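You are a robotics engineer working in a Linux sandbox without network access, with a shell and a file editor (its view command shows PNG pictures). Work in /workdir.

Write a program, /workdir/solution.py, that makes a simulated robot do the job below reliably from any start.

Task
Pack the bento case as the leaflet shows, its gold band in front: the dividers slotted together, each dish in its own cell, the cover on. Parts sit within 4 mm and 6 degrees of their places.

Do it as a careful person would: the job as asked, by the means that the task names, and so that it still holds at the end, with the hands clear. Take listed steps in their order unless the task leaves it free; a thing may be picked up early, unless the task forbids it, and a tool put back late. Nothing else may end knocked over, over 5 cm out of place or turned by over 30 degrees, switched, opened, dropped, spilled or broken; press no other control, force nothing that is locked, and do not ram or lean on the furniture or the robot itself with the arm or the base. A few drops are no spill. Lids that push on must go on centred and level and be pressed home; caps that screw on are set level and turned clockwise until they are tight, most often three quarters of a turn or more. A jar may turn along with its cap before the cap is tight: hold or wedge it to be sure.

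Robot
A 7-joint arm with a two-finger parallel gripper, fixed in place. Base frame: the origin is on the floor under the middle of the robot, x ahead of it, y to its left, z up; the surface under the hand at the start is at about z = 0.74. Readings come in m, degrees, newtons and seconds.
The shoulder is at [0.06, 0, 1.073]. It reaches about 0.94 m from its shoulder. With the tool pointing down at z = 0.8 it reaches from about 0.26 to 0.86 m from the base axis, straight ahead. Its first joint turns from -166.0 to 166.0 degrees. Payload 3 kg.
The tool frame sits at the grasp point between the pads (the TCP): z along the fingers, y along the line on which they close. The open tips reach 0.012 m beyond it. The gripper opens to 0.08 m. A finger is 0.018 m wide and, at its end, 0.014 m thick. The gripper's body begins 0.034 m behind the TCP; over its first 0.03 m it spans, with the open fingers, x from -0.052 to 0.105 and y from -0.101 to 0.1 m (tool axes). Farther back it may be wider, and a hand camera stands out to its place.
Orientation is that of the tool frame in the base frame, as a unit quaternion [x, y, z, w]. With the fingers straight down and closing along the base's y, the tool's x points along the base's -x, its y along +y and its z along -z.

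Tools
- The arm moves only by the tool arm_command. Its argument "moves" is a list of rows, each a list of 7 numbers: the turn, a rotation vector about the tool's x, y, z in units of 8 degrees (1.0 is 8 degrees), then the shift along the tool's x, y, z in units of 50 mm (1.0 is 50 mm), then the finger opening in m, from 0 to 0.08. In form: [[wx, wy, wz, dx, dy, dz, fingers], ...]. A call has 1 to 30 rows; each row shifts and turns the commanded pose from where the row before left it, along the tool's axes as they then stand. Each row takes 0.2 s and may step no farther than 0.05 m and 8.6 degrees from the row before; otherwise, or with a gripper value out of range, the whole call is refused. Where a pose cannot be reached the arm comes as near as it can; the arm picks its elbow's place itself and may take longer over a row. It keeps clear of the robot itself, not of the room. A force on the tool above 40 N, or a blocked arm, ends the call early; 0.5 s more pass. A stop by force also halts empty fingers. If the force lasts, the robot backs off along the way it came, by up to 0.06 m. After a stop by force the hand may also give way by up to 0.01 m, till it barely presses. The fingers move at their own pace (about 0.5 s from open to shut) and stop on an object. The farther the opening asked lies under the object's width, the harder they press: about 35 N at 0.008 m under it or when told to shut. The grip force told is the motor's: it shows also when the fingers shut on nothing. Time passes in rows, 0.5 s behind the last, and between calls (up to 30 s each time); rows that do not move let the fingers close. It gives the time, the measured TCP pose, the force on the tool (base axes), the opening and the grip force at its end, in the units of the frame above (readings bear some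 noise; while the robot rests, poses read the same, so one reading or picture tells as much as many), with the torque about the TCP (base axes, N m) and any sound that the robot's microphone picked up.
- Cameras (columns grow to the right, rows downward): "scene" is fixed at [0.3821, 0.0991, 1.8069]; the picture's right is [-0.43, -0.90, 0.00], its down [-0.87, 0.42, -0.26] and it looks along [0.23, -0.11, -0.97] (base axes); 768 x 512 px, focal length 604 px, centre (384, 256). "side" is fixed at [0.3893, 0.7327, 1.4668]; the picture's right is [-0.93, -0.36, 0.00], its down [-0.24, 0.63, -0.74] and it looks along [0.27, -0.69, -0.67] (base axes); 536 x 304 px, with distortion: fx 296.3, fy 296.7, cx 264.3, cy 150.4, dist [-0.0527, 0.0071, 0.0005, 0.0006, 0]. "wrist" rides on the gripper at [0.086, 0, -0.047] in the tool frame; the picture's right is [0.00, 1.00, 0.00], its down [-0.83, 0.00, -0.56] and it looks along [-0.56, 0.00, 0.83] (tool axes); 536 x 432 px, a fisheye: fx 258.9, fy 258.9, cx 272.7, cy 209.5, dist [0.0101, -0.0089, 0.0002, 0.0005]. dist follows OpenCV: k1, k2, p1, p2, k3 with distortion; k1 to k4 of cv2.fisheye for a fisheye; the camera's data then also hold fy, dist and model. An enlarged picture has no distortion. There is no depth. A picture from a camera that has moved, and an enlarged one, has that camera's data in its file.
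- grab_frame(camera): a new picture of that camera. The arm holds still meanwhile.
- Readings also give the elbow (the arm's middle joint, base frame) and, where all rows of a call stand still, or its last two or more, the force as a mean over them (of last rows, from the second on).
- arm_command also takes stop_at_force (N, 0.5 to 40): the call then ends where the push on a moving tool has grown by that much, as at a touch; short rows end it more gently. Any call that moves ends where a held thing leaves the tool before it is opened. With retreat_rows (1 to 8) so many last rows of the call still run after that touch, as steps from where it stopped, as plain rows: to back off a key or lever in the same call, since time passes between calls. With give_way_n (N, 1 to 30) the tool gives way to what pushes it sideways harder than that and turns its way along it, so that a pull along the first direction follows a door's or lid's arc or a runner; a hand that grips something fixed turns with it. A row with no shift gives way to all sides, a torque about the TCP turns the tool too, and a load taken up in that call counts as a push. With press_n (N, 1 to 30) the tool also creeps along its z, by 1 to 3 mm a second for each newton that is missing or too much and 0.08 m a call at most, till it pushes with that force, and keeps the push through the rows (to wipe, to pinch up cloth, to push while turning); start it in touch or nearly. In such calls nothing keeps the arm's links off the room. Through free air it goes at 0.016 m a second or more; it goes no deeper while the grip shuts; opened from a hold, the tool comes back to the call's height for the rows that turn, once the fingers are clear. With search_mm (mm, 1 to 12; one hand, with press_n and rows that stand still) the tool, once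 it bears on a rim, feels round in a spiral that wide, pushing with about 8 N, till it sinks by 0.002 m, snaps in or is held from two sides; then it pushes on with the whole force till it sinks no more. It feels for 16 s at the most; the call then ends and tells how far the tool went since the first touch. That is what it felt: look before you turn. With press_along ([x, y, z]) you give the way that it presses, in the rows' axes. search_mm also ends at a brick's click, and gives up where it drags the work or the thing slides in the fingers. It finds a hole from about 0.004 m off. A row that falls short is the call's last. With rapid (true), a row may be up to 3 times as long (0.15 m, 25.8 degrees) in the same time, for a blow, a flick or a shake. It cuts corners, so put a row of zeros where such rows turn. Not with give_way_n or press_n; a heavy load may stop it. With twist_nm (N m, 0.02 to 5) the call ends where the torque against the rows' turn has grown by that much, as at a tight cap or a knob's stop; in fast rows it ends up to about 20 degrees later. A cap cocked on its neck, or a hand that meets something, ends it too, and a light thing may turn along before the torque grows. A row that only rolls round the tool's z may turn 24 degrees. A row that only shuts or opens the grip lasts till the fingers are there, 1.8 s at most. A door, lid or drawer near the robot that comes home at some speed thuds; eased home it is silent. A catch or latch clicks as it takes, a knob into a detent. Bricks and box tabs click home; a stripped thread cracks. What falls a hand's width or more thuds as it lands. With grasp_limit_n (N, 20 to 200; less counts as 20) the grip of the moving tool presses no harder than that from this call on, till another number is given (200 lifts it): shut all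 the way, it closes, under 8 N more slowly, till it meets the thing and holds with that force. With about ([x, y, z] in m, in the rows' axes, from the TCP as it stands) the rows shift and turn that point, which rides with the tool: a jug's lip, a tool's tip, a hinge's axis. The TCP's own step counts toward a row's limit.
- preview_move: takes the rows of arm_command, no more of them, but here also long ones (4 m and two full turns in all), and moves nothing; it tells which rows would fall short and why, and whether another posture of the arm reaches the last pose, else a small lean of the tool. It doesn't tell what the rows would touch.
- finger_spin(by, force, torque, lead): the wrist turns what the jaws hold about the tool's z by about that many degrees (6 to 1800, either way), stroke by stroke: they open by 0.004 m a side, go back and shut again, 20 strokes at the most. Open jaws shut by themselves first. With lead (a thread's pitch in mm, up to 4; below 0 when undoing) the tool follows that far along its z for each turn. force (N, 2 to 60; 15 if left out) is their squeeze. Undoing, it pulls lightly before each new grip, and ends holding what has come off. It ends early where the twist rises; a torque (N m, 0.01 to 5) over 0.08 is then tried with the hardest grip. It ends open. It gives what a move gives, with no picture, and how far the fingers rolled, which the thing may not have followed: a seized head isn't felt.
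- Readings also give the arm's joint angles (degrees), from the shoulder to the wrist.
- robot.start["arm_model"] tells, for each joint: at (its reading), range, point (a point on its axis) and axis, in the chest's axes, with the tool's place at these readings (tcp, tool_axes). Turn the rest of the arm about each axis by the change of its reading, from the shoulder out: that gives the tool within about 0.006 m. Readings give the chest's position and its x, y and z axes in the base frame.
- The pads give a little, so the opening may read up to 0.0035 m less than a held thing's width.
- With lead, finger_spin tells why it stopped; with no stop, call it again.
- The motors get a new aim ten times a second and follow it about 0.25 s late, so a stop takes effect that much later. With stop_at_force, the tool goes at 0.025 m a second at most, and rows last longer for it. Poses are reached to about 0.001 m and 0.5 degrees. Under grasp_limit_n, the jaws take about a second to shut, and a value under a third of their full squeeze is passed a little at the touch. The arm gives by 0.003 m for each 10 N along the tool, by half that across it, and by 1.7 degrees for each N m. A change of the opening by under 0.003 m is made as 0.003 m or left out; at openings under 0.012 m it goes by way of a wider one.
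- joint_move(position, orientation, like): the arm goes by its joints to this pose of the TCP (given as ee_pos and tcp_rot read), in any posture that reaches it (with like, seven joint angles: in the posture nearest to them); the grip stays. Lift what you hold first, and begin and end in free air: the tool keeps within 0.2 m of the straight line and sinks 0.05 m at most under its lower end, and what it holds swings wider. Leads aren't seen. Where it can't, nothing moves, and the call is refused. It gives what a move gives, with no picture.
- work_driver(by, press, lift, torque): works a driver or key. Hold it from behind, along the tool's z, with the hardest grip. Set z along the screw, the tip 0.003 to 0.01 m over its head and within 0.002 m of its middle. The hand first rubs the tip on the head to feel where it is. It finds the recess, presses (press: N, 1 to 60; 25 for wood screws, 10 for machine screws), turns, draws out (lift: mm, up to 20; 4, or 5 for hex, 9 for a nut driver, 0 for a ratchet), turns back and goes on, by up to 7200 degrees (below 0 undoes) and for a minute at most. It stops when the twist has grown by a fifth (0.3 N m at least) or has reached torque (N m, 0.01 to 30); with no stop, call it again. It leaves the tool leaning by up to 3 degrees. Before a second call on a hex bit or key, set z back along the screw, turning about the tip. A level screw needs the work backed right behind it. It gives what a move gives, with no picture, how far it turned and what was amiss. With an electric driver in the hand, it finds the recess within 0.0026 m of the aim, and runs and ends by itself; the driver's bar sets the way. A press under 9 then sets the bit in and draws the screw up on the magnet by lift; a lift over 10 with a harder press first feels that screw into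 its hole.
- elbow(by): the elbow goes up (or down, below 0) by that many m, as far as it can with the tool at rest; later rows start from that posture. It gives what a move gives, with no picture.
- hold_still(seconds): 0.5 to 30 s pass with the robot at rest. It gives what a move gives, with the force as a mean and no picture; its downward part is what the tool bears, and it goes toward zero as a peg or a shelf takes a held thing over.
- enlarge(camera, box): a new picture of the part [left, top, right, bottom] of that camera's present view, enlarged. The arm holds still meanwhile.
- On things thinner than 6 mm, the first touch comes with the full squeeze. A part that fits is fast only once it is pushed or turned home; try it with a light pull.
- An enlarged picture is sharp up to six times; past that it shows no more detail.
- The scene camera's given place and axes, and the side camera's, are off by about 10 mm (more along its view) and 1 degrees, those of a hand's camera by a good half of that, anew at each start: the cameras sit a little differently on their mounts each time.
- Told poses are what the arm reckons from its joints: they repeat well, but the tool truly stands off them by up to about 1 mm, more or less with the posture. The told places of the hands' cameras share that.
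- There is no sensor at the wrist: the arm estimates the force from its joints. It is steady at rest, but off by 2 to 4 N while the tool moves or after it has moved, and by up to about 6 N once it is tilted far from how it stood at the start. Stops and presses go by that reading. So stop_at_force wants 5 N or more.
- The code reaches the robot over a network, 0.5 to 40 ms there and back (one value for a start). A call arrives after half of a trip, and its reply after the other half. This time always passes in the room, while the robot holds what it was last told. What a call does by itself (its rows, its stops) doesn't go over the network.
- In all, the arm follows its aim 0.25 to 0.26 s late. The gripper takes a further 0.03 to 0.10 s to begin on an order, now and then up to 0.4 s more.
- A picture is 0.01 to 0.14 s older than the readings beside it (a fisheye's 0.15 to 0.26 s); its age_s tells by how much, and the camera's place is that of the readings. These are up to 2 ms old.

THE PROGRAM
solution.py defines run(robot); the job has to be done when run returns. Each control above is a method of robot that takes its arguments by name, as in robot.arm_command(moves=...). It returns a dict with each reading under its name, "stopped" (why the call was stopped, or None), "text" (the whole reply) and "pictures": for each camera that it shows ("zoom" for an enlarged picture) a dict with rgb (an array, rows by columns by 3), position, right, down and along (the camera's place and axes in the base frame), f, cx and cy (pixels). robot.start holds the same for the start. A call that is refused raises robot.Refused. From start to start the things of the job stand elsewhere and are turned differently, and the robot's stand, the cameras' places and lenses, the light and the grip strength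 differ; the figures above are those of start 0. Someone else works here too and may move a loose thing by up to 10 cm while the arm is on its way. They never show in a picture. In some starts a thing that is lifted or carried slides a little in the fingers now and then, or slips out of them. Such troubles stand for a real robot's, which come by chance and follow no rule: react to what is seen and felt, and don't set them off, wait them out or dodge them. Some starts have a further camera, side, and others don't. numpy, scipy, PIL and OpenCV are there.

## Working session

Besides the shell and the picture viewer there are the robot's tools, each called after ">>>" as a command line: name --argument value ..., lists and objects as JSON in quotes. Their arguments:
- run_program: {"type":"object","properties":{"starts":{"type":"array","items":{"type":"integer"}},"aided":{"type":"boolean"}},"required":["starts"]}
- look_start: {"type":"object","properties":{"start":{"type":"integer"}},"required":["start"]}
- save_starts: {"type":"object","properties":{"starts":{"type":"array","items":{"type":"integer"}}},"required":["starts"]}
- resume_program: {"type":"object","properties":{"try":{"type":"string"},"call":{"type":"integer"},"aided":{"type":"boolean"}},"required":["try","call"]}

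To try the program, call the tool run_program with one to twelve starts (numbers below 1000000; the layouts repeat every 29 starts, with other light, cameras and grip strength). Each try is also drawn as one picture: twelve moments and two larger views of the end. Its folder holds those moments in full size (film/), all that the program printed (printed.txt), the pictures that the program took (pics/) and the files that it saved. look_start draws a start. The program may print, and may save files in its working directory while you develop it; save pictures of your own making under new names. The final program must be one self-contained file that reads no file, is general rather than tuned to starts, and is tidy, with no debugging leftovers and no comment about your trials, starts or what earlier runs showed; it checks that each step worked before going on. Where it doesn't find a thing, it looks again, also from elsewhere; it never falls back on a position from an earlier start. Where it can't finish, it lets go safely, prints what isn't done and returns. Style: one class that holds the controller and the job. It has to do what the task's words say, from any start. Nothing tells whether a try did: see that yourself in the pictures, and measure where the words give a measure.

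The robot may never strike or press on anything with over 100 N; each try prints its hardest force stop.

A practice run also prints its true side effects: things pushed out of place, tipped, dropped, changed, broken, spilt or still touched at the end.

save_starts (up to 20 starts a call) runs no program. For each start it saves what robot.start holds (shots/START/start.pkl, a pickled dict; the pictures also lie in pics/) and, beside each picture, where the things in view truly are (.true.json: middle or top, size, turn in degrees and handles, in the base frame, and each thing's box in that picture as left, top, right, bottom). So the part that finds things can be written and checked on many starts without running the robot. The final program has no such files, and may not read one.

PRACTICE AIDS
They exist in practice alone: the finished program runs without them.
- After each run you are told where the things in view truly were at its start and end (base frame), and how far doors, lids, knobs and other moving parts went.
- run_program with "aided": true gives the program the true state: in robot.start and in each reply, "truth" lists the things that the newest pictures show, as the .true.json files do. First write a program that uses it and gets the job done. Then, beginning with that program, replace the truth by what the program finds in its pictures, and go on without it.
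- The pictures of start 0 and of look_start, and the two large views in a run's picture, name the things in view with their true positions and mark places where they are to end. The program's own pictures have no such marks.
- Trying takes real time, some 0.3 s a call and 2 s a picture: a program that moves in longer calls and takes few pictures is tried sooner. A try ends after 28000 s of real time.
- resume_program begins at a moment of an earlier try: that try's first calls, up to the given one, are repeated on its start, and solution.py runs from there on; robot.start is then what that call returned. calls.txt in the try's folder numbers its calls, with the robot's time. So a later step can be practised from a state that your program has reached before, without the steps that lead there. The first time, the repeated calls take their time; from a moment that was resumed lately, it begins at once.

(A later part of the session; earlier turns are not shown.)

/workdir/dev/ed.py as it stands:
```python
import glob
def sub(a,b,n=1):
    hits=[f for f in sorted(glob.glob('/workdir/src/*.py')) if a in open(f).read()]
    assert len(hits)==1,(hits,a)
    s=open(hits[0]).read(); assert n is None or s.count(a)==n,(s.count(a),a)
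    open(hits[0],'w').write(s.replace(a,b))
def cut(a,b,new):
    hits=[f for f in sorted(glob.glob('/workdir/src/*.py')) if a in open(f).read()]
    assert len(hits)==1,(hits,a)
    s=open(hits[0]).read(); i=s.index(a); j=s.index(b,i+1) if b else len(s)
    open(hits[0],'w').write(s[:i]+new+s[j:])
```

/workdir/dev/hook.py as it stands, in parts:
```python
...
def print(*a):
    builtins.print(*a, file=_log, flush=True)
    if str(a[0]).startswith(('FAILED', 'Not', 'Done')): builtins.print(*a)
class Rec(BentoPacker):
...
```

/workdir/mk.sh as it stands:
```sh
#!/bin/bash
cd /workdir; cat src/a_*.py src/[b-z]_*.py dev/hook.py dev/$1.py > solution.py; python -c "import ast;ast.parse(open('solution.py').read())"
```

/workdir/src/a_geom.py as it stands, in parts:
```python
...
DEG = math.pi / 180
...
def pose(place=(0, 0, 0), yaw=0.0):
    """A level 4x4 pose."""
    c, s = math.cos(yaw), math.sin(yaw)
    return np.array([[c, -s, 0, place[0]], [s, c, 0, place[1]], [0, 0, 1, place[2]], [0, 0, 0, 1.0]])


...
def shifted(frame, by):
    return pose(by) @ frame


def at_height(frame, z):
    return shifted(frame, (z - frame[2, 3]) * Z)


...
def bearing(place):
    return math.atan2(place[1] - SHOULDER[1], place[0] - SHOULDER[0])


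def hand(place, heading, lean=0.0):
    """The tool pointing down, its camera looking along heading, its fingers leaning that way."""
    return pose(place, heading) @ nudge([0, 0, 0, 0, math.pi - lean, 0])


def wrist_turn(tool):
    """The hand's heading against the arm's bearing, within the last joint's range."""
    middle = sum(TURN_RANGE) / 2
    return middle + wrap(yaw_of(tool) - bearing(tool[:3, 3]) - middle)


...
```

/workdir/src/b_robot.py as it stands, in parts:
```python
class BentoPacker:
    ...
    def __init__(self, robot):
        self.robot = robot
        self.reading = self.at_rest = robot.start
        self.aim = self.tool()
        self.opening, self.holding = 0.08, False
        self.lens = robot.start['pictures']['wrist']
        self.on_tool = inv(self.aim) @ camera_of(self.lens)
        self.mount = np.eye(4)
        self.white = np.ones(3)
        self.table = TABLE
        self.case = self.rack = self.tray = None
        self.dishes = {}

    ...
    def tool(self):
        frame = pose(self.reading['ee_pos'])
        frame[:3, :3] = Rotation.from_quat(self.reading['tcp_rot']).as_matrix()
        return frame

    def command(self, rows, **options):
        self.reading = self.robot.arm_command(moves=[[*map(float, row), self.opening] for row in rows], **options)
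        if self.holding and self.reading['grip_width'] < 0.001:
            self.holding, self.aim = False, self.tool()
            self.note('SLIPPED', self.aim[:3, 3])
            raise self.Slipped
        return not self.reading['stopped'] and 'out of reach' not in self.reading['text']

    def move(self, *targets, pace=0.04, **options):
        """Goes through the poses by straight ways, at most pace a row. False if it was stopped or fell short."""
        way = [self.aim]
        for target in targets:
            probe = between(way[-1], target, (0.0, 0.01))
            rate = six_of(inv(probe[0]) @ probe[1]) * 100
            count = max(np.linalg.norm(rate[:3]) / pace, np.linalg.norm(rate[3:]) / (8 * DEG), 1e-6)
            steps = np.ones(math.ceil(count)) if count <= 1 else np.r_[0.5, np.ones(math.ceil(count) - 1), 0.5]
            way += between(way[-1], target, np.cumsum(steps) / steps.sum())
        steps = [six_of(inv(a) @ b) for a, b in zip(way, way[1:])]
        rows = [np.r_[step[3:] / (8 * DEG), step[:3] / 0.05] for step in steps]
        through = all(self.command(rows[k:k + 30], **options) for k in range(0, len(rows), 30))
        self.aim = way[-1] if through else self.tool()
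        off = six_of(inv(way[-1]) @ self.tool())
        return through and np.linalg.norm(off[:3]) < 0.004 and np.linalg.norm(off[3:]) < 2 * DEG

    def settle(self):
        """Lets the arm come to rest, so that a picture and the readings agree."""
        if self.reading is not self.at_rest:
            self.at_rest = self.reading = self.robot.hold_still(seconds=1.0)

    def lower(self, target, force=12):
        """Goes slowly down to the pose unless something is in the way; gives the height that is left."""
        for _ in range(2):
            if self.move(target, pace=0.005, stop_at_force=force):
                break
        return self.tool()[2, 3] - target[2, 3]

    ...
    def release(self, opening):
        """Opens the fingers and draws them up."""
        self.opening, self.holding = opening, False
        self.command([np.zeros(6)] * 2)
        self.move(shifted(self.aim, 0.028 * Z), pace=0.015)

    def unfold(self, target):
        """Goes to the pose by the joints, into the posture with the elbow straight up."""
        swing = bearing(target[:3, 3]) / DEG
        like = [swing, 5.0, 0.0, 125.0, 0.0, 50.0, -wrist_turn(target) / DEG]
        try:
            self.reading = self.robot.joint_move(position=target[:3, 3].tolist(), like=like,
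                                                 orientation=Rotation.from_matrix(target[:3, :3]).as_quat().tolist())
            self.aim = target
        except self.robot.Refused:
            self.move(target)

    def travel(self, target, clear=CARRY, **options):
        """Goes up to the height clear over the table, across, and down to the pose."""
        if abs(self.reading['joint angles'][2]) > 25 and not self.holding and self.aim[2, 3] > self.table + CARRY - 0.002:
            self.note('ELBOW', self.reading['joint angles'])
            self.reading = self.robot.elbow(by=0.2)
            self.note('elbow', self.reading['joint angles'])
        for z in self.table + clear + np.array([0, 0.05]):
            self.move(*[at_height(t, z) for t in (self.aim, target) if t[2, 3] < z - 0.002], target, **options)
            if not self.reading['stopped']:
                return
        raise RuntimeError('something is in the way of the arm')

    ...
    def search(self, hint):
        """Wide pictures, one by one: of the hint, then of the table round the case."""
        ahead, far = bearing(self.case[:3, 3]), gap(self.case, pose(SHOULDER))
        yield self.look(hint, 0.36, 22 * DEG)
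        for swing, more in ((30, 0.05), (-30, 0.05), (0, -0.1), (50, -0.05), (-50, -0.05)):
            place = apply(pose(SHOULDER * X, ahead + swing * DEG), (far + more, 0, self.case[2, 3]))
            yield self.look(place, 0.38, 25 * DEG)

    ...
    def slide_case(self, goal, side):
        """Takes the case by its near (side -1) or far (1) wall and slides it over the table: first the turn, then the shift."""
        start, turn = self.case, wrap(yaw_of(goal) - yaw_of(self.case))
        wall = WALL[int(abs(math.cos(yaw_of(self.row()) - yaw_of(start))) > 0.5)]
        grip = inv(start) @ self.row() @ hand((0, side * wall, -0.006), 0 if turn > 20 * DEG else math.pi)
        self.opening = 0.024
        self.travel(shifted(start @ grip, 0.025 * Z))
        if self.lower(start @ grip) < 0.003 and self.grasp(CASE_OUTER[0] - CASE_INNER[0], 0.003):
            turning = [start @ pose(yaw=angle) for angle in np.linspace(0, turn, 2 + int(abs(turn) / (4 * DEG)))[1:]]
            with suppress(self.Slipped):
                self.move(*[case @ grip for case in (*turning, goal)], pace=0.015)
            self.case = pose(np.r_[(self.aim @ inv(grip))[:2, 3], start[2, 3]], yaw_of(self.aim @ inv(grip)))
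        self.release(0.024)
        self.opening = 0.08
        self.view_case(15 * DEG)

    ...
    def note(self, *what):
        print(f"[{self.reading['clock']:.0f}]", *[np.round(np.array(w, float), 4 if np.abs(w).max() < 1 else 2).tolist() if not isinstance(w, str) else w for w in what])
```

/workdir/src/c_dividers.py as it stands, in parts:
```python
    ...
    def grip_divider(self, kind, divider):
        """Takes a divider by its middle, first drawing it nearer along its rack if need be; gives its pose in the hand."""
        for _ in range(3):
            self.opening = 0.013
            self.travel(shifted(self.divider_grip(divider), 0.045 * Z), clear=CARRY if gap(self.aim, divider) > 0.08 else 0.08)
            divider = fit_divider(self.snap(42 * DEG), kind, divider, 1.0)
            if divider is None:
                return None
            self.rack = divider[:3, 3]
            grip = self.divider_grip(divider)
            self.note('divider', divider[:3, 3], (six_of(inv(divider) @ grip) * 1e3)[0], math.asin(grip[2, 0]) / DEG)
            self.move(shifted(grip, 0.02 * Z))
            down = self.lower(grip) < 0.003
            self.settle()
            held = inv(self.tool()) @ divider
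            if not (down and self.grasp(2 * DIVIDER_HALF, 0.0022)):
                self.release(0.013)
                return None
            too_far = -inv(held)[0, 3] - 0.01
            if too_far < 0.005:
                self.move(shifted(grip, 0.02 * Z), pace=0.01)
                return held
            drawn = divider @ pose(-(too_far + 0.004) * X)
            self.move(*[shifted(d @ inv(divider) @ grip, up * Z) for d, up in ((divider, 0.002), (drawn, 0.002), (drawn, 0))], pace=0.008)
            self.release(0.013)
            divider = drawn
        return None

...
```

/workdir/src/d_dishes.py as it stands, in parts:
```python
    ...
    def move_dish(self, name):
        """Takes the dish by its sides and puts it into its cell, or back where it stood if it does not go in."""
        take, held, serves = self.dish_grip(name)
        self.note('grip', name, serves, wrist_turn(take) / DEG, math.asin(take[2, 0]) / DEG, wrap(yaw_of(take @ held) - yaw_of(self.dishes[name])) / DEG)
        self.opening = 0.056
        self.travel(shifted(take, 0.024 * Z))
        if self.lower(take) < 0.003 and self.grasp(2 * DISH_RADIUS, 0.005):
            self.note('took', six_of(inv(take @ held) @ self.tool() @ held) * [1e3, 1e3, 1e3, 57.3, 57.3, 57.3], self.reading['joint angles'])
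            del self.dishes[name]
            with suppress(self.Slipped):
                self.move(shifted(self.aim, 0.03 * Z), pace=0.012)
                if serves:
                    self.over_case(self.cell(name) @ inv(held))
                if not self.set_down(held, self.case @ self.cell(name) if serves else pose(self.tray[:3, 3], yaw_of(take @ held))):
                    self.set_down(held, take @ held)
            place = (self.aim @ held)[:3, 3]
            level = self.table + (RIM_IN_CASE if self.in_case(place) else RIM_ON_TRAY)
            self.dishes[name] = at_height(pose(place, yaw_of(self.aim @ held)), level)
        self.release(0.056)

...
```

>>> run_program --starts '[16,23,2,20]' --aided true

```text
start 16: the program ran to its end; ended at 710 s after 471 calls; force stops 0; side effects: none; picture: runs/026_start16/film.png
truly, at the start (base frame, m): bento case middle [0.622, -0.019, 0.756], turned 86.0 degrees; long green divider middle [0.61, 0.394, 0.761], turned 8.0 degrees; short pale divider middle [0.602, 0.447, 0.761], turned 8.0 degrees; long green divider middle [0.614, 0.367, 0.761], turned 8.0 degrees; short pale divider middle [0.606, 0.421, 0.761], turned 8.0 degrees; clear cover middle [0.634, 0.235, 0.79], turned -82.0 degrees; blue omelette dish middle [0.613, -0.364, 0.764], turned -89.0 degrees; yellow black bean dish middle [0.684, -0.206, 0.764], turned -89.0 degrees; green radish dish middle [0.538, -0.287, 0.764], turned -89.0 degrees; teal carrot dish middle [0.687, -0.362, 0.764], turned -89.0 degrees; purple knotweed dish middle [0.536, -0.209, 0.764], turned -89.0 degrees; white pork dish middle [0.686, -0.284, 0.764], turned -89.0 degrees; pink soy bean dish middle [0.539, -0.365, 0.764], turned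 -89.0 degrees; brown rice dish middle [0.61, -0.208, 0.764], turned -89.0 degrees; orange plum dish middle [0.612, -0.286, 0.764], turned -89.0 degrees; square steel tray middle [0.612, -0.286, 0.75], turned -89.0 degrees
truly, at the end (base frame, m): bento case middle [0.628, -0.025, 0.756], turned -94.0 degrees; long green divider middle [0.6, -0.023, 0.76], turned 86.0 degrees; short pale divider middle [0.626, -0.055, 0.76], turned -4.0 degrees; long green divider middle [0.656, -0.027, 0.76], turned 86.0 degrees; short pale divider middle [0.631, 0.006, 0.76], turned -4.0 degrees; clear cover middle [0.635, 0.229, 0.79], turned -82.0 degrees; blue omelette dish middle [0.689, 0.033, 0.77], turned -94.0 degrees; yellow black bean dish middle [0.685, -0.027, 0.77], turned -94.0 degrees; green radish dish middle [0.681, -0.09, 0.77], turned -93.0 degrees; teal carrot dish middle [0.632, 0.037, 0.77], turned -93.0 degrees; purple knotweed dish middle [0.628, -0.023, 0.77], turned -93.0 degrees; white pork dish middle [0.624, -0.085, 0.77], turned -94.0 degrees; pink soy bean dish middle [0.576, 0.041, 0.77], turned -95.0 degrees; brown rice dish middle [0.573, -0.02, 0.77], turned -94.0 degrees; orange plum dish middle [0.567, -0.081, 0.77], turned -94.0 degrees; bento leaflet middle [0.886, 0.024, 0.873], turned -93.0 degrees
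Not done: the cover (the cover does not go on).

start 23: the program ran to its end; ended at 507 s after 357 calls; force stops 0; side effects: none; picture: runs/026_start23/film.png
truly, at the start (base frame, m): bento case middle [0.496, 0.472, 0.756], turned -43.0 degrees; long green divider middle [0.22, 0.786, 0.761], turned 38.0 degrees; short pale divider middle [0.187, 0.828, 0.761], turned 38.0 degrees; long green divider middle [0.237, 0.765, 0.761], turned 38.0 degrees; short pale divider middle [0.203, 0.807, 0.761], turned 38.0 degrees; clear cover middle [0.312, 0.651, 0.79], turned -150.0 degrees; blue omelette dish middle [0.762, 0.234, 0.764], turned -43.0 degrees; yellow black bean dish middle [0.697, 0.394, 0.764], turned -43.0 degrees; green radish dish middle [0.654, 0.233, 0.764], turned -43.0 degrees; teal carrot dish middle [0.812, 0.288, 0.764], turned -43.0 degrees; purple knotweed dish middle [0.597, 0.286, 0.764], turned -43.0 degrees; white pork dish middle [0.755, 0.341, 0.764], turned -43.0 degrees; pink soy bean dish middle [0.711, 0.18, 0.764], turned -43.0 degrees; brown rice dish middle [0.647, 0.34, 0.764], turned -43.0 degrees; orange plum dish middle [0.704, 0.287, 0.764], turned -43.0 degrees
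truly, at the end (base frame, m): bento case middle [0.497, 0.474, 0.756], turned -44.0 degrees; long green divider middle [0.477, 0.453, 0.76], turned 135.0 degrees; short pale divider middle [0.518, 0.452, 0.76], turned 46.0 degrees; long green divider middle [0.516, 0.494, 0.76], turned 135.0 degrees; short pale divider middle [0.475, 0.496, 0.76], turned 46.0 degrees; clear cover middle [0.496, 0.474, 0.789], turned 135.0 degrees; blue omelette dish middle [0.493, 0.557, 0.77], turned -46.0 degrees; yellow black bean dish middle [0.537, 0.514, 0.77], turned -44.0 degrees; green radish dish middle [0.581, 0.469, 0.77], turned -44.0 degrees; teal carrot dish middle [0.454, 0.517, 0.77], turned -45.0 degrees; purple knotweed dish middle [0.497, 0.473, 0.77], turned -43.0 degrees; white pork dish middle [0.542, 0.432, 0.77], turned -45.0 degrees; pink soy bean dish middle [0.415, 0.476, 0.77], turned -45.0 degrees; brown rice dish middle [0.458, 0.434, 0.77], turned -43.0 degrees; orange plum dish middle [0.501, 0.39, 0.77], turned -44.0 degrees; bento leaflet middle [0.725, 0.665, 0.873], turned -39.0 degrees
Done: the bento case is packed.

start 2: the program ran to its end; ended at 471 s after 325 calls; force stops 0; side effects: none; picture: runs/026_start2/film.png
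truly, at the start (base frame, m): bento case middle [0.647, -0.071, 0.756], turned -87.0 degrees; long green divider middle [0.707, 0.343, 0.761], turned -1.0 degrees; short pale divider middle [0.708, 0.397, 0.761], turned -1.0 degrees; long green divider middle [0.707, 0.316, 0.761], turned -1.0 degrees; short pale divider middle [0.708, 0.37, 0.761], turned -1.0 degrees; clear cover middle [0.705, 0.182, 0.79], turned -91.0 degrees; blue omelette dish middle [0.659, -0.421, 0.764], turned -86.0 degrees; yellow black bean dish middle [0.723, -0.261, 0.764], turned -86.0 degrees; green radish dish middle [0.58, -0.348, 0.764], turned -86.0 degrees; teal carrot dish middle [0.733, -0.416, 0.764], turned -86.0 degrees; purple knotweed dish middle [0.575, -0.27, 0.764], turned -86.0 degrees; white pork dish middle [0.728, -0.339, 0.764], turned -86.0 degrees; pink soy bean dish middle [0.585, -0.426, 0.764], turned -86.0 degrees; brown rice dish middle [0.649, -0.265, 0.764], turned -86.0 degrees; orange plum dish middle [0.661, -0.327, 0.764], turned -171.0 degrees; square steel tray middle [0.654, -0.343, 0.75], turned -86.0 degrees
truly, at the end (base frame, m): bento case middle [0.648, -0.077, 0.756], turned -86.0 degrees; long green divider middle [0.62, -0.078, 0.76], turned 94.0 degrees; short pale divider middle [0.65, -0.107, 0.76], turned 4.0 degrees; long green divider middle [0.676, -0.075, 0.76], turned 94.0 degrees; short pale divider middle [0.646, -0.047, 0.76], turned 4.0 degrees; clear cover middle [0.705, 0.18, 0.79], turned -91.0 degrees; blue omelette dish middle [0.659, -0.421, 0.764], turned -86.0 degrees; yellow black bean dish middle [0.723, -0.261, 0.764], turned -86.0 degrees; green radish dish middle [0.707, -0.136, 0.77], turned -85.0 degrees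; teal carrot dish middle [0.733, -0.416, 0.764], turned -86.0 degrees; purple knotweed dish middle [0.647, -0.078, 0.77], turned -86.0 degrees; white pork dish middle [0.728, -0.339, 0.764], turned -86.0 degrees; pink soy bean dish middle [0.587, -0.021, 0.77], turned -87.0 degrees; brown rice dish middle [0.591, -0.082, 0.77], turned -86.0 degrees; orange plum dish middle [0.596, -0.143, 0.77], turned -87.0 degrees; bento leaflet middle [0.946, -0.064, 0.873], turned -90.0 degrees
Not done: the dishes, the cover (the yellow black bean dish does not get into its cell).

start 20: the program ran to its end; ended at 518 s after 370 calls; force stops 0; side effects: none; picture: runs/026_start20/film.png
truly, at the start (base frame, m): bento case middle [0.64, -0.118, 0.756], turned -95.0 degrees; long green divider middle [0.695, 0.304, 0.761], turned -4.0 degrees; short pale divider middle [0.699, 0.358, 0.761], turned -4.0 degrees; long green divider middle [0.693, 0.277, 0.761], turned -4.0 degrees; short pale divider middle [0.697, 0.331, 0.761], turned -4.0 degrees; clear cover middle [0.666, 0.153, 0.79], turned 83.0 degrees; blue omelette dish middle [0.662, -0.465, 0.764], turned -90.0 degrees; yellow black bean dish middle [0.736, -0.309, 0.764], turned -90.0 degrees; green radish dish middle [0.588, -0.387, 0.764], turned -90.0 degrees; teal carrot dish middle [0.736, -0.465, 0.764], turned -90.0 degrees; purple knotweed dish middle [0.588, -0.309, 0.764], turned -90.0 degrees; white pork dish middle [0.736, -0.387, 0.764], turned -90.0 degrees; pink soy bean dish middle [0.588, -0.465, 0.764], turned -90.0 degrees; brown rice dish middle [0.662, -0.309, 0.764], turned -90.0 degrees; orange plum dish middle [0.662, -0.387, 0.764], turned -90.0 degrees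; divider board middle [0.688, 0.208, 0.749], turned -94.0 degrees
truly, at the end (base frame, m): bento case middle [0.64, -0.123, 0.756], turned -95.0 degrees; long green divider middle [0.611, -0.12, 0.76], turned 85.0 degrees; short pale divider middle [0.636, -0.153, 0.76], turned -5.0 degrees; long green divider middle [0.667, -0.126, 0.76], turned 85.0 degrees; short pale divider middle [0.642, -0.092, 0.76], turned -5.0 degrees; clear cover middle [0.641, -0.123, 0.789], turned 85.0 degrees; blue omelette dish middle [0.702, -0.068, 0.77], turned -96.0 degrees; yellow black bean dish middle [0.695, -0.13, 0.77], turned -95.0 degrees; green radish dish middle [0.689, -0.191, 0.77], turned -95.0 degrees; teal carrot dish middle [0.646, -0.062, 0.77], turned -96.0 degrees; purple knotweed dish middle [0.64, -0.125, 0.77], turned -96.0 degrees; white pork dish middle [0.635, -0.186, 0.77], turned -96.0 degrees; pink soy bean dish middle [0.59, -0.059, 0.77], turned -95.0 degrees; brown rice dish middle [0.584, -0.119, 0.77], turned -95.0 degrees; orange plum dish middle [0.578, -0.18, 0.77], turned -95.0 degrees; bento leaflet middle [0.938, -0.072, 0.873], turned -88.0 degrees
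Done: the bento case is packed.
```

```bash
cd /workdir; awk '/cover|COVER|ELBOW|elbow|SLIP|MISS/ || (/~/ && NR>150)' runs/026_start16/log.txt | cut -c1-150 | head -60; echo; tail -30 runs/026_start2/log.txt | grep -v TRUE | cut -c1-150; grep -h -e COVER -e 'cover ' runs/026_start2[03]/log.txt
```

```text
[59] ELBOW [-28.4, -13.8, 27.9, 147.5, 6.4, 64.2, -5.5]
[60] elbow [-28.4, -13.8, 27.9, 147.5, 6.4, 64.2, -5.5]
[96] ELBOW [25.1, -13.6, -25.9, 147.6, -5.9, 64.1, 4.9]
[96] elbow [25.1, -13.6, -25.9, 147.6, -5.9, 64.1, 4.9]
[113] ELBOW [39.9, 5.2, -41.8, 128.6, 3.4, 66.9, -2.9]
[114] elbow [39.9, 5.2, -41.8, 128.6, 3.4, 66.9, -2.9]
[131] ELBOW [47.0, 31.9, -56.2, 105.6, 24.0, 77.7, -17.4]
[133] elbow [20.5, 21.4, -24.8, 106.5, 8.1, 73.8, -6.2]
[577] AMISS []
[581] cover seen 0.4519
[591] cover measured 0.5477 [0.6347, 0.2307, 0.8049] 98.11
[601] cover on 0.2872 [1.14, -1.71, -1.61, 0.0, 0.0, 1.59]
[605] cover seen 0.4228
[616] cover measured 0.5427 [0.6349, 0.2301, 0.8038] 98.17
[626] cover on 0.2645 [-0.06, -0.1, -0.17, 0.0, 0.0, 1.0]
[630] cover seen 0.4281
[641] cover measured 0.5489 [0.6354, 0.2301, 0.8036] 98.09
[652] cover on 0.2796 [0.1377, 0.7192, -0.8477, 0.0, 0.0, 0.9757]
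[656] cover seen 0.4323
[668] cover measured 0.5484 [0.6352, 0.2297, 0.8039] 98.25
[678] cover on 0.2726 [0.33, 0.18, -0.32, 0.0, 0.0, 1.18]
[682] cover seen 0.4283
[694] cover measured 0.5438 [0.6348, 0.2306, 0.8047] 98.19
[705] cover on 0.2805 [0.93, -0.49, -1.24, 0.0, 0.0, 0.72]
Not done: the cover (the cover does not go on).
TRUE clear cover [-254.  -11.   34.] 12.0 0

[403] grip yellow black bean 1.0 -16.66 -0.0 0.0
[412] sight yellow black bean [-0.1074, 0.2243, 0.0]
[412] grip yellow black bean 1.0 -16.67 -0.0 0.0
[422] sight yellow black bean [0.1919, -0.0754, 0.0]
[422] grip yellow black bean 1.0 -16.66 -0.0 0.0
[431] sight yellow black bean [-0.4247, 0.2003, 0.0]
[431] grip yellow black bean 1.0 -16.7 -0.0 0.0
[440] sight yellow black bean [0.2997, -0.2799, 0.0]
[440] grip yellow black bean 1.0 -16.66 -0.0 0.0
[449] sight yellow black bean [-0.2314, 0.2856, 0.0]
[449] grip yellow black bean 1.0 -16.69 -0.0 0.0
[458] sight yellow black bean [0.1935, -0.1182, 0.0]
[458] grip yellow black bean 1.0 -16.67 -0.0 0.0
Not done: the dishes, the cover (the yellow black bean dish does not get into its cell).
[483] cover seen 0.5347
[494] cover measured 0.586 [0.6654, 0.144, 0.8031] 82.87
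[510] COVER 0.0 1.27
[515] cover on 0.5768 [-0.1, 1.48, -0.34, 0.0, 0.0, 0.29]
TRUE clear cover [-0.  1. 33.] -180.0 0
[471] cover seen 0.4828
[482] cover measured 0.4902 [0.3105, 0.6505, 0.803] 30.45
[499] COVER 0.0 3.69
[505] cover on 0.5307 [0.1169, -0.0206, -0.1497, 0.0, 0.0, -0.1905]
TRUE clear cover [-1. -1. 33.] 179.0 0
```

```bash
cd /workdir; grep -e took -e 'set down' -e PACKED -e 'grip ' runs/026_start16/log.txt | cut -c1-150 | head -24; grep -e took -e 'set down' -e PACKED -e 'grip ' runs/026_start20/log.txt | cut -c1-150 | head -24
```

```text
[323] grip purple knotweed 1.0 -18.77 -0.0 0.0
[328] took [0.8, 1.48, -0.28, 0.11, -0.04, 0.46] [-9.8, 28.1, -12.0, 131.2, 15.2, 21.9, 7.4]
[337] set down 1.02 0.0462 [-0.1421, 0.5411, -0.4806, 0.1457, 0.071, 0.4062]
[342] PACKED purple knotweed [-1.48, -0.64, 0.51]
[346] grip green radish 1.0 -11.14 -0.0 0.0
[351] took [0.83, 1.52, 0.52, 0.08, 0.21, 0.33] [-16.6, 32.1, -13.1, 123.3, 16.3, 26.2, -0.5]
[360] set down 1.72 0.0459 [-0.2, 1.13, 0.22, 0.07, 0.22, 0.47]
[365] grip green radish 1.0 -39.09 -0.0 0.0
[370] took [-0.8324, 0.3466, 0.8193, 0.0749, 0.2167, 0.4534] [3.2, 38.7, -11.3, 108.4, 13.1, 34.0, 30.2]
[378] set down 2.42 0.0459 [-0.3582, 0.8592, 0.9194, 0.1123, 0.325, 0.4596]
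[383] PACKED green radish [-0.3999, 0.7661, -0.0]
[386] grip brown rice 1.0 -21.49 -0.0 0.0
[392] took [-0.01, 1.67, 1.62, 0.32, -0.13, 0.48] [-7.7, 35.1, -12.1, 117.2, 14.5, 28.8, 11.2]
[402] set down 3.02 0.0459 [-0.11, 0.96, 1.52, 0.18, 0.18, 0.46]
[407] PACKED brown rice [-1.06, -0.11, -0.0]
[412] grip pink soy bean 1.0 -3.85 -0.0 0.0
[417] took [0.71, 2.17, 1.02, -0.06, 0.15, 0.29] [-20.4, 37.8, -16.4, 113.0, 19.3, 32.0, -9.2]
[427] set down 2.32 0.0459 [0.2387, 0.0734, 0.8194, 0.1083, -0.0373, 0.1461]
[432] PACKED pink soy bean [-1.35, -1.37, -0.32]
[436] grip orange plum 1.0 -14.4 -0.0 0.0
[442] took [-0.11, 2.3, 1.62, 0.19, 0.17, 0.46] [-12.9, 39.5, -14.4, 109.1, 17.0, 33.4, 2.9]
[450] set down 2.92 0.0459 [-0.44, 1.22, 1.42, 0.25, 0.03, 0.54]
[455] PACKED orange plum [-1.42, -0.29, -1.09]
[460] grip yellow black bean 1.0 -23.88 -0.0 0.0
[196] grip purple knotweed 1.0 -10.96 -0.0 0.0
[201] took [0.83, -2.4, 0.67, 0.15, 0.06, -0.27] [-21.6, 37.3, -8.8, 112.4, 10.4, 31.0, 4.2]
[210] set down 1.87 0.0459 [1.09, -0.59, 0.37, -0.11, 0.04, -0.07]
[215] PACKED purple knotweed [1.93, -0.12, 0.01]
[220] grip green radish 1.0 -6.33 -0.0 0.0
[225] took [0.91, -2.56, 0.67, -0.15, -0.07, -0.39] [-26.5, 43.0, -10.5, 101.4, 11.7, 36.7, -0.6]
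[233] set down 1.97 0.0459 [1.76, -0.93, 0.47, -0.11, 0.04, -0.45]
[238] grip green radish 1.0 -30.74 -0.0 0.0
[244] took [1.86, -1.15, 1.17, -0.15, -0.07, -0.41] [-9.1, 42.4, -8.6, 100.8, 9.5, 37.6, 25.1]
[251] set down 2.77 0.0459 [1.71, -0.66, 1.27, -0.15, -0.07, -0.34]
[256] PACKED green radish [1.47, -1.4, -0.0]
[260] grip brown rice 1.0 -15.39 -0.0 0.0
[265] took [1.58, -1.6, 2.07, -0.26, -0.02, -0.13] [-18.9, 45.9, -9.4, 95.5, 10.3, 39.6, 9.2]
[274] set down 3.37 0.0459 [1.11, -0.24, 1.87, -0.25, -0.03, -0.09]
[279] PACKED brown rice [1.69, -0.24, -0.0]
[284] grip pink soy bean 1.0 -0.4283 -0.0 0.0
[289] took [1.27, -1.89, 2.27, -0.21, 0.08, -0.42] [-31.4, 50.5, -12.1, 87.1, 13.5, 43.9, -6.8]
[299] set down 3.57 0.0459 [1.39, -0.55, 2.07, -0.04, -0.11, -0.12]
[304] PACKED pink soy bean [1.96, -0.21, 0.2]
[309] grip orange plum 1.0 -9.48 -0.0 0.0
[314] took [1.01, -2.04, 2.47, 0.11, -0.04, -0.26] [-24.3, 52.1, -10.6, 83.8, 11.8, 45.1, 3.3]
[322] set down 3.47 0.0459 [0.88, -0.6, 1.97, -0.0, 0.0, 0.01]
[327] PACKED orange plum [1.5, 0.07, -0.05]
[332] grip yellow black bean 1.0 -18.05 -0.0 0.0
```

```bash
cd /workdir; cat > dev/e12.py <<'E'
def run(robot):
    b = Rec(robot)
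    b.case = pose((.62, -.05, .772), -math.pi / 2)
    A = hand((.6, -.3, .89), -40 * DEG); B = hand((.62, -.02, .89), -45 * DEG)
    b.unfold(A)
    def show(t):
        b.settle(); T = b.tool()
        b.note(t, (T[:3, 3] - b.aim[:3, 3]) * 1e3, Rotation.from_matrix(T[:3, :3] @ b.aim[:3, :3].T).as_rotvec() / DEG, b.reading['joint angles'][2])
    for k in range(8):
        for n, P in (('A', A), ('B', B)):
            b.travel(P); show(n + ' top')
            b.travel(shifted(P, -.03 * Z))
            if k < 4: b.lower(shifted(P, -.055 * Z))
            else: b.move(shifted(P, -.055 * Z), pace=.005)
            show(n + ' low')
            b.release(.056)
E
./mk.sh e12
```

```text
(no output)
```

>>> run_program --starts '[20]' --aided true

```text
start 20: the program ran to its end; ended at 164 s after 113 calls; force stops 0; side effects: none; picture: runs/027_start20/film.png
truly, at the start (base frame, m): bento case middle [0.64, -0.118, 0.756], turned -95.0 degrees; long green divider middle [0.695, 0.304, 0.761], turned -4.0 degrees; short pale divider middle [0.699, 0.358, 0.761], turned -4.0 degrees; long green divider middle [0.693, 0.277, 0.761], turned -4.0 degrees; short pale divider middle [0.697, 0.331, 0.761], turned -4.0 degrees; clear cover middle [0.666, 0.153, 0.79], turned 83.0 degrees; blue omelette dish middle [0.662, -0.465, 0.764], turned -90.0 degrees; yellow black bean dish middle [0.736, -0.309, 0.764], turned -90.0 degrees; green radish dish middle [0.588, -0.387, 0.764], turned -90.0 degrees; teal carrot dish middle [0.736, -0.465, 0.764], turned -90.0 degrees; purple knotweed dish middle [0.588, -0.309, 0.764], turned -90.0 degrees; white pork dish middle [0.736, -0.387, 0.764], turned -90.0 degrees; pink soy bean dish middle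 [0.588, -0.465, 0.764], turned -90.0 degrees; brown rice dish middle [0.662, -0.309, 0.764], turned -90.0 degrees; orange plum dish middle [0.662, -0.387, 0.764], turned -90.0 degrees; divider board middle [0.688, 0.208, 0.749], turned -94.0 degrees
truly, at the end (base frame, m): bento case middle [0.64, -0.118, 0.756], turned -95.0 degrees; long green divider middle [0.695, 0.304, 0.761], turned -4.0 degrees; short pale divider middle [0.699, 0.358, 0.761], turned -4.0 degrees; long green divider middle [0.693, 0.277, 0.761], turned -4.0 degrees; short pale divider middle [0.697, 0.331, 0.761], turned -4.0 degrees; clear cover middle [0.666, 0.153, 0.79], turned 83.0 degrees; blue omelette dish middle [0.662, -0.465, 0.764], turned -90.0 degrees; yellow black bean dish middle [0.736, -0.309, 0.764], turned -90.0 degrees; green radish dish middle [0.588, -0.387, 0.764], turned -90.0 degrees; teal carrot dish middle [0.736, -0.465, 0.764], turned -90.0 degrees; purple knotweed dish middle [0.588, -0.309, 0.764], turned -90.0 degrees; white pork dish middle [0.736, -0.387, 0.764], turned -90.0 degrees; pink soy bean dish middle [0.588, -0.465, 0.764], turned -90.0 degrees; brown rice dish middle [0.662, -0.309, 0.764], turned -90.0 degrees; orange plum dish middle [0.662, -0.387, 0.764], turned -90.0 degrees; divider board middle [0.688, 0.208, 0.749], turned -94.0 degrees
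```

```bash
cd /workdir; for k in 'A top' 'A low' 'B top' 'B low'; do grep "$k" runs/027_start20/log.txt; done
```

```text
[4] A top [-0.1, -0.2, 0.1] [0.0392, 0.1077, 0.1219] -0.8
[25] A top [-0.2, 0.0, -0.3] [-0.1762, 0.1861, -0.1327] -1.4
[45] A top [-0.1, -0.4, 0.2] [-0.2154, 0.0784, -0.1327] -1.6
[66] A top [-0.3, 0.1, -0.1] [0.0392, 0.1077, 0.0142] -2.0
[86] A top [0.2, -0.1, -0.2] [0.0, 0.0, -0.1327] -2.5
[107] A top [-0.3, -0.3, 0.4] [-0.1077, 0.0392, 0.0142] -3.0
[127] A top [0.0, -0.7, 0.0] [-0.1468, -0.0685, 0.0142] -1.5
[148] A top [0.2, -0.2, 0.1] [0.0392, 0.1077, -0.1327] -1.8
[8] A low [0.1, -0.5, 0.4] [0.0392, 0.1077, 0.1219] -0.9
[29] A low [0.1, -0.3, 0.0] [-0.1762, 0.1861, -0.1327] -1.4
[50] A low [-0.2, -0.6, 0.4] [-0.2154, 0.0784, -0.1327] -1.6
[70] A low [0.0, -0.3, 0.4] [0.0392, 0.1077, 0.0142] -1.9
[90] A low [0.4, -0.1, 0.6] [0.0, 0.0, -0.1327] -2.4
[111] A low [0.0, -0.3, 0.5] [-0.1077, 0.0392, 0.0142] -1.0
[131] A low [-0.4, -0.7, 0.4] [-0.1468, -0.0685, 0.0142] -1.6
[152] A low [0.4, -0.8, -0.1] [0.0392, 0.1077, -0.1327] -1.8
[15] B top [0.3, -0.6, 0.4] [-0.1059, 0.0439, -0.178] 4.1
[35] B top [0.1, -0.6, 0.2] [-0.2555, -0.0182, -0.0282] 3.6
[56] B top [0.1, -0.4, 0.1] [-0.0182, 0.2554, -0.134] 3.4
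[76] B top [-0.4, -0.4, 0.4] [0.1497, 0.062, 0.0776] 3.2
[97] B top [0.0, -0.5, 0.1] [0.0, 0.0, -0.0282] 4.7
[117] B top [-0.5, -0.8, 0.2] [-0.0439, -0.1059, 0.0776] 4.0
[137] B top [-0.6, -0.8, -0.2] [-0.0438, -0.1058, 0.2273] 3.5
[158] B top [-0.3, -0.4, -0.2] [0.062, -0.1497, 0.2273] 3.3
[19] B low [0.0, -0.1, 0.0] [-0.1059, 0.0439, -0.178] 3.4
[39] B low [-0.3, 0.1, 0.2] [-0.2555, -0.0182, -0.0282] 3.0
[60] B low [0.4, -0.3, 0.3] [-0.062, 0.1497, -0.0282] 4.9
[80] B low [0.2, -0.5, -0.1] [0.0, 0.0, 0.0776] 4.5
[101] B low [0.0, -0.8, 0.0] [0.0, 0.0, -0.0282] 3.9
[121] B low [-0.8, -0.5, 0.3] [-0.0439, -0.1059, 0.0776] 3.4
[142] B low [-0.4, -0.9, 0.0] [-0.0438, -0.1058, 0.2273] 2.9
[162] B low [-0.7, -0.6, 0.4] [0.062, -0.1497, 0.2273] 4.6
```

```bash
cd /workdir/dev; python - <<'E'
from ed import *
cut("        if abs(self.reading['joint angles'][2]) > 25","        for z in self.table + clear",'''        if self.aim_is_rough or (abs(self.reading['joint angles'][2]) > 25 and not self.holding):
            self.move(at_height(self.aim, max(self.aim[2, 3], self.table + clear)))
            self.unfold(self.aim)
            self.note('SYNC', self.reading['joint angles'])
''')
sub("        self.aim = self.tool()\n        self.opening, self.holding","        self.aim, self.aim_is_rough = self.tool(), True\n        self.opening, self.holding")
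sub("self.holding, self.aim = False, self.tool()","self.holding, self.aim, self.aim_is_rough = False, self.tool(), True")
sub("        self.aim = way[-1] if through else self.tool()\n","        self.aim = way[-1] if through else self.tool()\n        self.aim_is_rough |= not through\n")
cut("    def unfold","    def travel",'''    def unfold(self, target):
        """Goes to the pose by the joints, which makes the aim exact; an empty arm takes its elbow straight up."""
        upright = [bearing(target[:3, 3]) / DEG, 5.0, 0.0, 125.0, 0.0, 50.0, -wrist_turn(target) / DEG]
        try:
            self.reading = self.robot.joint_move(position=target[:3, 3].tolist(),
                                                 orientation=Rotation.from_matrix(target[:3, :3]).as_quat().tolist(),
                                                 like=list(self.reading['joint angles']) if self.holding else upright)
            self.aim, self.aim_is_rough = target, False
        except self.robot.Refused:
            self.note('REFUSED')
            self.move(target)

''')
sub("self.lower(take) < 0.003","self.lower(take) < 0.005",None) if False else None
import glob
for f in glob.glob('/workdir/src/*.py'):
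    s=open(f).read(); open(f,'w').write(s.replace(") < 0.003 and self.grasp",") < 0.004 and self.grasp").replace("self.lower(grip) < 0.003","self.lower(grip) < 0.004"))
E
cat > sm.py <<'E'
"""Short summary of the logs of one run number."""
import sys,glob,re,numpy as np
for d in sorted(glob.glob(f'/workdir/runs/{sys.argv[1]}_start*')):
    L=open(d+'/log.txt').read().split('\n')
    def nums(l): return [float(x) for x in re.findall(r'-?\d+\.?\d*(?:e-?\d+)?',l.split(']',1)[1] if l.startswith('[') else l)]
    P=[nums(l) for l in L if 'PACKED' in l]
    print('==',d.split('/')[-1],[l for l in L if l.startswith(('Done','Not'))],'t',[l for l in L if l.startswith('[')][-1].split(']')[0][1:])
    print('  proud',[round(nums(l)[0],1) for l in L if 'PROUD' in l],'seated',[(round(nums(l)[0],2),round(max(nums(l)[1:]),1)) for l in L if 'SEATED' in l])
    if P: print('  packed',[round(float(np.hypot(p[0],p[1])),1) for p in P],'grips',sum(' grip ' in l for l in L),'sync',sum('SYNC' in l for l in L),'cover',[nums(l) for l in L if 'COVER' in l],[round(nums(l)[0],2) for l in L if 'cover ' in l and l.startswith('[')])
    for l in L:
        if re.search(r"SLIPPED|MISSED|REFUSED|AMISS \['|level|out of reach|blocked|backed|LOST",l): print('    ',l[:150])
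    T=[l for l in L if l.startswith('TRUE') and 'leaflet' not in l and 'tray' not in l and 'board' not in l]
    D=[nums(l) for l in T if 'dish' in l]
    if D: print('  true dishes',len(D),'max',round(max(np.hypot(d[0],d[1]) for d in D),1),'yaw',[d[3] for d in D if abs(d[3])>3],'div z',[nums(l)[2] for l in T if 'divider' in l],'cover',[nums(l) for l in T if 'cover' in l])
E
cd ..; ./mk.sh full
```

```text
(no output)
```

>>> run_program --starts '[16,2,1,3]' --aided true

```text
start 16: the program ran to its end; ended at 592 s after 395 calls; force stops 0; side effects: none; picture: runs/028_start16/film.png
truly, at the start (base frame, m): bento case middle [0.622, -0.019, 0.756], turned 86.0 degrees; long green divider middle [0.61, 0.394, 0.761], turned 8.0 degrees; short pale divider middle [0.602, 0.447, 0.761], turned 8.0 degrees; long green divider middle [0.614, 0.367, 0.761], turned 8.0 degrees; short pale divider middle [0.606, 0.421, 0.761], turned 8.0 degrees; clear cover middle [0.634, 0.235, 0.79], turned -82.0 degrees; blue omelette dish middle [0.613, -0.364, 0.764], turned -89.0 degrees; yellow black bean dish middle [0.684, -0.206, 0.764], turned -89.0 degrees; green radish dish middle [0.538, -0.287, 0.764], turned -89.0 degrees; teal carrot dish middle [0.687, -0.362, 0.764], turned -89.0 degrees; purple knotweed dish middle [0.536, -0.209, 0.764], turned -89.0 degrees; white pork dish middle [0.686, -0.284, 0.764], turned -89.0 degrees; pink soy bean dish middle [0.539, -0.365, 0.764], turned -89.0 degrees; brown rice dish middle [0.61, -0.208, 0.764], turned -89.0 degrees; orange plum dish middle [0.612, -0.286, 0.764], turned -89.0 degrees; square steel tray middle [0.612, -0.286, 0.75], turned -89.0 degrees
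truly, at the end (base frame, m): bento case middle [0.626, -0.022, 0.756], turned -94.0 degrees; long green divider middle [0.598, -0.02, 0.76], turned 86.0 degrees; short pale divider middle [0.625, -0.052, 0.76], turned -4.0 degrees; long green divider middle [0.654, -0.024, 0.76], turned 86.0 degrees; short pale divider middle [0.629, 0.009, 0.76], turned -4.0 degrees; clear cover middle [0.626, -0.021, 0.789], turned -94.0 degrees; blue omelette dish middle [0.687, 0.035, 0.77], turned -95.0 degrees; yellow black bean dish middle [0.682, -0.025, 0.77], turned -93.0 degrees; green radish dish middle [0.678, -0.086, 0.77], turned -93.0 degrees; teal carrot dish middle [0.631, 0.039, 0.77], turned -94.0 degrees; purple knotweed dish middle [0.626, -0.022, 0.77], turned -93.0 degrees; white pork dish middle [0.622, -0.083, 0.77], turned -94.0 degrees; pink soy bean dish middle [0.575, 0.043, 0.77], turned -95.0 degrees; brown rice dish middle [0.57, -0.019, 0.77], turned -94.0 degrees; orange plum dish middle [0.566, -0.079, 0.77], turned -94.0 degrees; bento leaflet middle [0.886, 0.024, 0.873], turned -93.0 degrees
Done: the bento case is packed.

start 2: the program ran to its end; ended at 485 s after 327 calls; force stops 0; side effects: none; picture: runs/028_start2/film.png
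truly, at the start (base frame, m): bento case middle [0.647, -0.071, 0.756], turned -87.0 degrees; long green divider middle [0.707, 0.343, 0.761], turned -1.0 degrees; short pale divider middle [0.708, 0.397, 0.761], turned -1.0 degrees; long green divider middle [0.707, 0.316, 0.761], turned -1.0 degrees; short pale divider middle [0.708, 0.37, 0.761], turned -1.0 degrees; clear cover middle [0.705, 0.182, 0.79], turned -91.0 degrees; blue omelette dish middle [0.659, -0.421, 0.764], turned -86.0 degrees; yellow black bean dish middle [0.723, -0.261, 0.764], turned -86.0 degrees; green radish dish middle [0.58, -0.348, 0.764], turned -86.0 degrees; teal carrot dish middle [0.733, -0.416, 0.764], turned -86.0 degrees; purple knotweed dish middle [0.575, -0.27, 0.764], turned -86.0 degrees; white pork dish middle [0.728, -0.339, 0.764], turned -86.0 degrees; pink soy bean dish middle [0.585, -0.426, 0.764], turned -86.0 degrees; brown rice dish middle [0.649, -0.265, 0.764], turned -86.0 degrees; orange plum dish middle [0.661, -0.327, 0.764], turned -171.0 degrees; square steel tray middle [0.654, -0.343, 0.75], turned -86.0 degrees
truly, at the end (base frame, m): bento case middle [0.649, -0.072, 0.756], turned -87.0 degrees; long green divider middle [0.621, -0.074, 0.76], turned 93.0 degrees; short pale divider middle [0.651, -0.102, 0.76], turned 3.0 degrees; long green divider middle [0.677, -0.07, 0.76], turned 93.0 degrees; short pale divider middle [0.648, -0.041, 0.76], turned 3.0 degrees; clear cover middle [0.65, -0.073, 0.789], turned -87.0 degrees; blue omelette dish middle [0.7, -0.008, 0.77], turned -87.0 degrees; yellow black bean dish middle [0.705, -0.07, 0.77], turned -87.0 degrees; green radish dish middle [0.708, -0.131, 0.77], turned -86.0 degrees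; teal carrot dish middle [0.645, -0.012, 0.77], turned -87.0 degrees; purple knotweed dish middle [0.648, -0.073, 0.77], turned -86.0 degrees; white pork dish middle [0.652, -0.134, 0.77], turned -87.0 degrees; pink soy bean dish middle [0.589, -0.016, 0.77], turned -87.0 degrees; brown rice dish middle [0.593, -0.077, 0.77], turned -87.0 degrees; orange plum dish middle [0.596, -0.138, 0.77], turned -86.0 degrees; bento leaflet middle [0.946, -0.064, 0.873], turned -90.0 degrees
Done: the bento case is packed.

start 1: the program ran to its end; ended at 516 s after 340 calls; force stops 0; side effects: none; picture: runs/028_start1/film.png
truly, at the start (base frame, m): bento case middle [0.537, 0.46, 0.756], turned -45.0 degrees; long green divider middle [0.252, 0.745, 0.761], turned 51.0 degrees; short pale divider middle [0.21, 0.779, 0.761], turned 51.0 degrees; long green divider middle [0.273, 0.728, 0.761], turned 51.0 degrees; short pale divider middle [0.231, 0.762, 0.761], turned 51.0 degrees; clear cover middle [0.377, 0.644, 0.79], turned -39.0 degrees; blue omelette dish middle [0.79, 0.207, 0.764], turned -54.0 degrees; yellow black bean dish middle [0.759, 0.377, 0.764], turned -54.0 degrees; green radish dish middle [0.684, 0.227, 0.764], turned -54.0 degrees; teal carrot dish middle [0.85, 0.25, 0.764], turned -54.0 degrees; purple knotweed dish middle [0.638, 0.291, 0.764], turned -54.0 degrees; white pork dish middle [0.804, 0.314, 0.764], turned -54.0 degrees; pink soy bean dish middle [0.73, 0.164, 0.764], turned -54.0 degrees; brown rice dish middle [0.699, 0.334, 0.764], turned -54.0 degrees; orange plum dish middle [0.744, 0.27, 0.764], turned -54.0 degrees
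truly, at the end (base frame, m): bento case middle [0.547, 0.458, 0.756], turned -45.0 degrees; long green divider middle [0.526, 0.438, 0.76], turned 135.0 degrees; short pale divider middle [0.524, 0.48, 0.76], turned 45.0 degrees; long green divider middle [0.566, 0.478, 0.76], turned 135.0 degrees; short pale divider middle [0.568, 0.436, 0.76], turned 45.0 degrees; clear cover middle [0.547, 0.458, 0.789], turned -46.0 degrees; blue omelette dish middle [0.543, 0.541, 0.77], turned -44.0 degrees; yellow black bean dish middle [0.588, 0.498, 0.77], turned -45.0 degrees; green radish dish middle [0.63, 0.453, 0.77], turned -44.0 degrees; teal carrot dish middle [0.505, 0.501, 0.77], turned -45.0 degrees; purple knotweed dish middle [0.547, 0.458, 0.77], turned -45.0 degrees; white pork dish middle [0.59, 0.414, 0.77], turned -46.0 degrees; pink soy bean dish middle [0.465, 0.461, 0.77], turned -46.0 degrees; brown rice dish middle [0.508, 0.417, 0.77], turned -44.0 degrees; orange plum dish middle [0.55, 0.374, 0.77], turned -45.0 degrees; bento leaflet middle [0.752, 0.647, 0.873], turned -46.0 degrees
Done: the bento case is packed.

start 3: the program ran to its end; ended at 483 s after 335 calls; force stops 0; side effects: none; picture: runs/028_start3/film.png
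truly, at the start (base frame, m): bento case middle [0.604, -0.008, 0.756], turned -91.0 degrees; long green divider middle [0.615, 0.396, 0.761], turned -2.0 degrees; short pale divider middle [0.617, 0.449, 0.761], turned -2.0 degrees; long green divider middle [0.614, 0.369, 0.761], turned -2.0 degrees; short pale divider middle [0.616, 0.422, 0.761], turned -2.0 degrees; clear cover middle [0.609, 0.235, 0.79], turned -92.0 degrees; blue omelette dish middle [0.617, -0.361, 0.764], turned -82.0 degrees; yellow black bean dish middle [0.668, -0.196, 0.764], turned -82.0 degrees; green radish dish middle [0.533, -0.294, 0.764], turned -82.0 degrees; teal carrot dish middle [0.69, -0.351, 0.764], turned -82.0 degrees; purple knotweed dish middle [0.522, -0.217, 0.764], turned -82.0 degrees; white pork dish middle [0.679, -0.274, 0.764], turned -82.0 degrees; pink soy bean dish middle [0.544, -0.372, 0.764], turned -82.0 degrees; brown rice dish middle [0.595, -0.207, 0.764], turned -82.0 degrees; orange plum dish middle [0.606, -0.284, 0.764], turned -82.0 degrees; square steel tray middle [0.606, -0.284, 0.75], turned -82.0 degrees
truly, at the end (base frame, m): bento case middle [0.607, -0.011, 0.756], turned -91.0 degrees; long green divider middle [0.578, -0.011, 0.76], turned 89.0 degrees; short pale divider middle [0.606, -0.042, 0.76], turned -1.0 degrees; long green divider middle [0.635, -0.011, 0.76], turned 90.0 degrees; short pale divider middle [0.607, 0.02, 0.76], turned -1.0 degrees; clear cover middle [0.607, -0.011, 0.789], turned -91.0 degrees; blue omelette dish middle [0.664, 0.049, 0.77], turned -91.0 degrees; yellow black bean dish middle [0.663, -0.012, 0.77], turned -91.0 degrees; green radish dish middle [0.663, -0.074, 0.77], turned -90.0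 degrees; teal carrot dish middle [0.607, 0.05, 0.77], turned -90.0 degrees; purple knotweed dish middle [0.608, -0.011, 0.77], turned -90.0 degrees; white pork dish middle [0.606, -0.073, 0.77], turned -91.0 degrees; pink soy bean dish middle [0.552, 0.05, 0.77], turned -91.0 degrees; brown rice dish middle [0.55, -0.011, 0.77], turned -90.0 degrees; orange plum dish middle [0.55, -0.072, 0.77], turned -90.0 degrees; bento leaflet middle [0.872, -0.009, 0.873], turned -90.0 degrees
Done: the bento case is packed.
```

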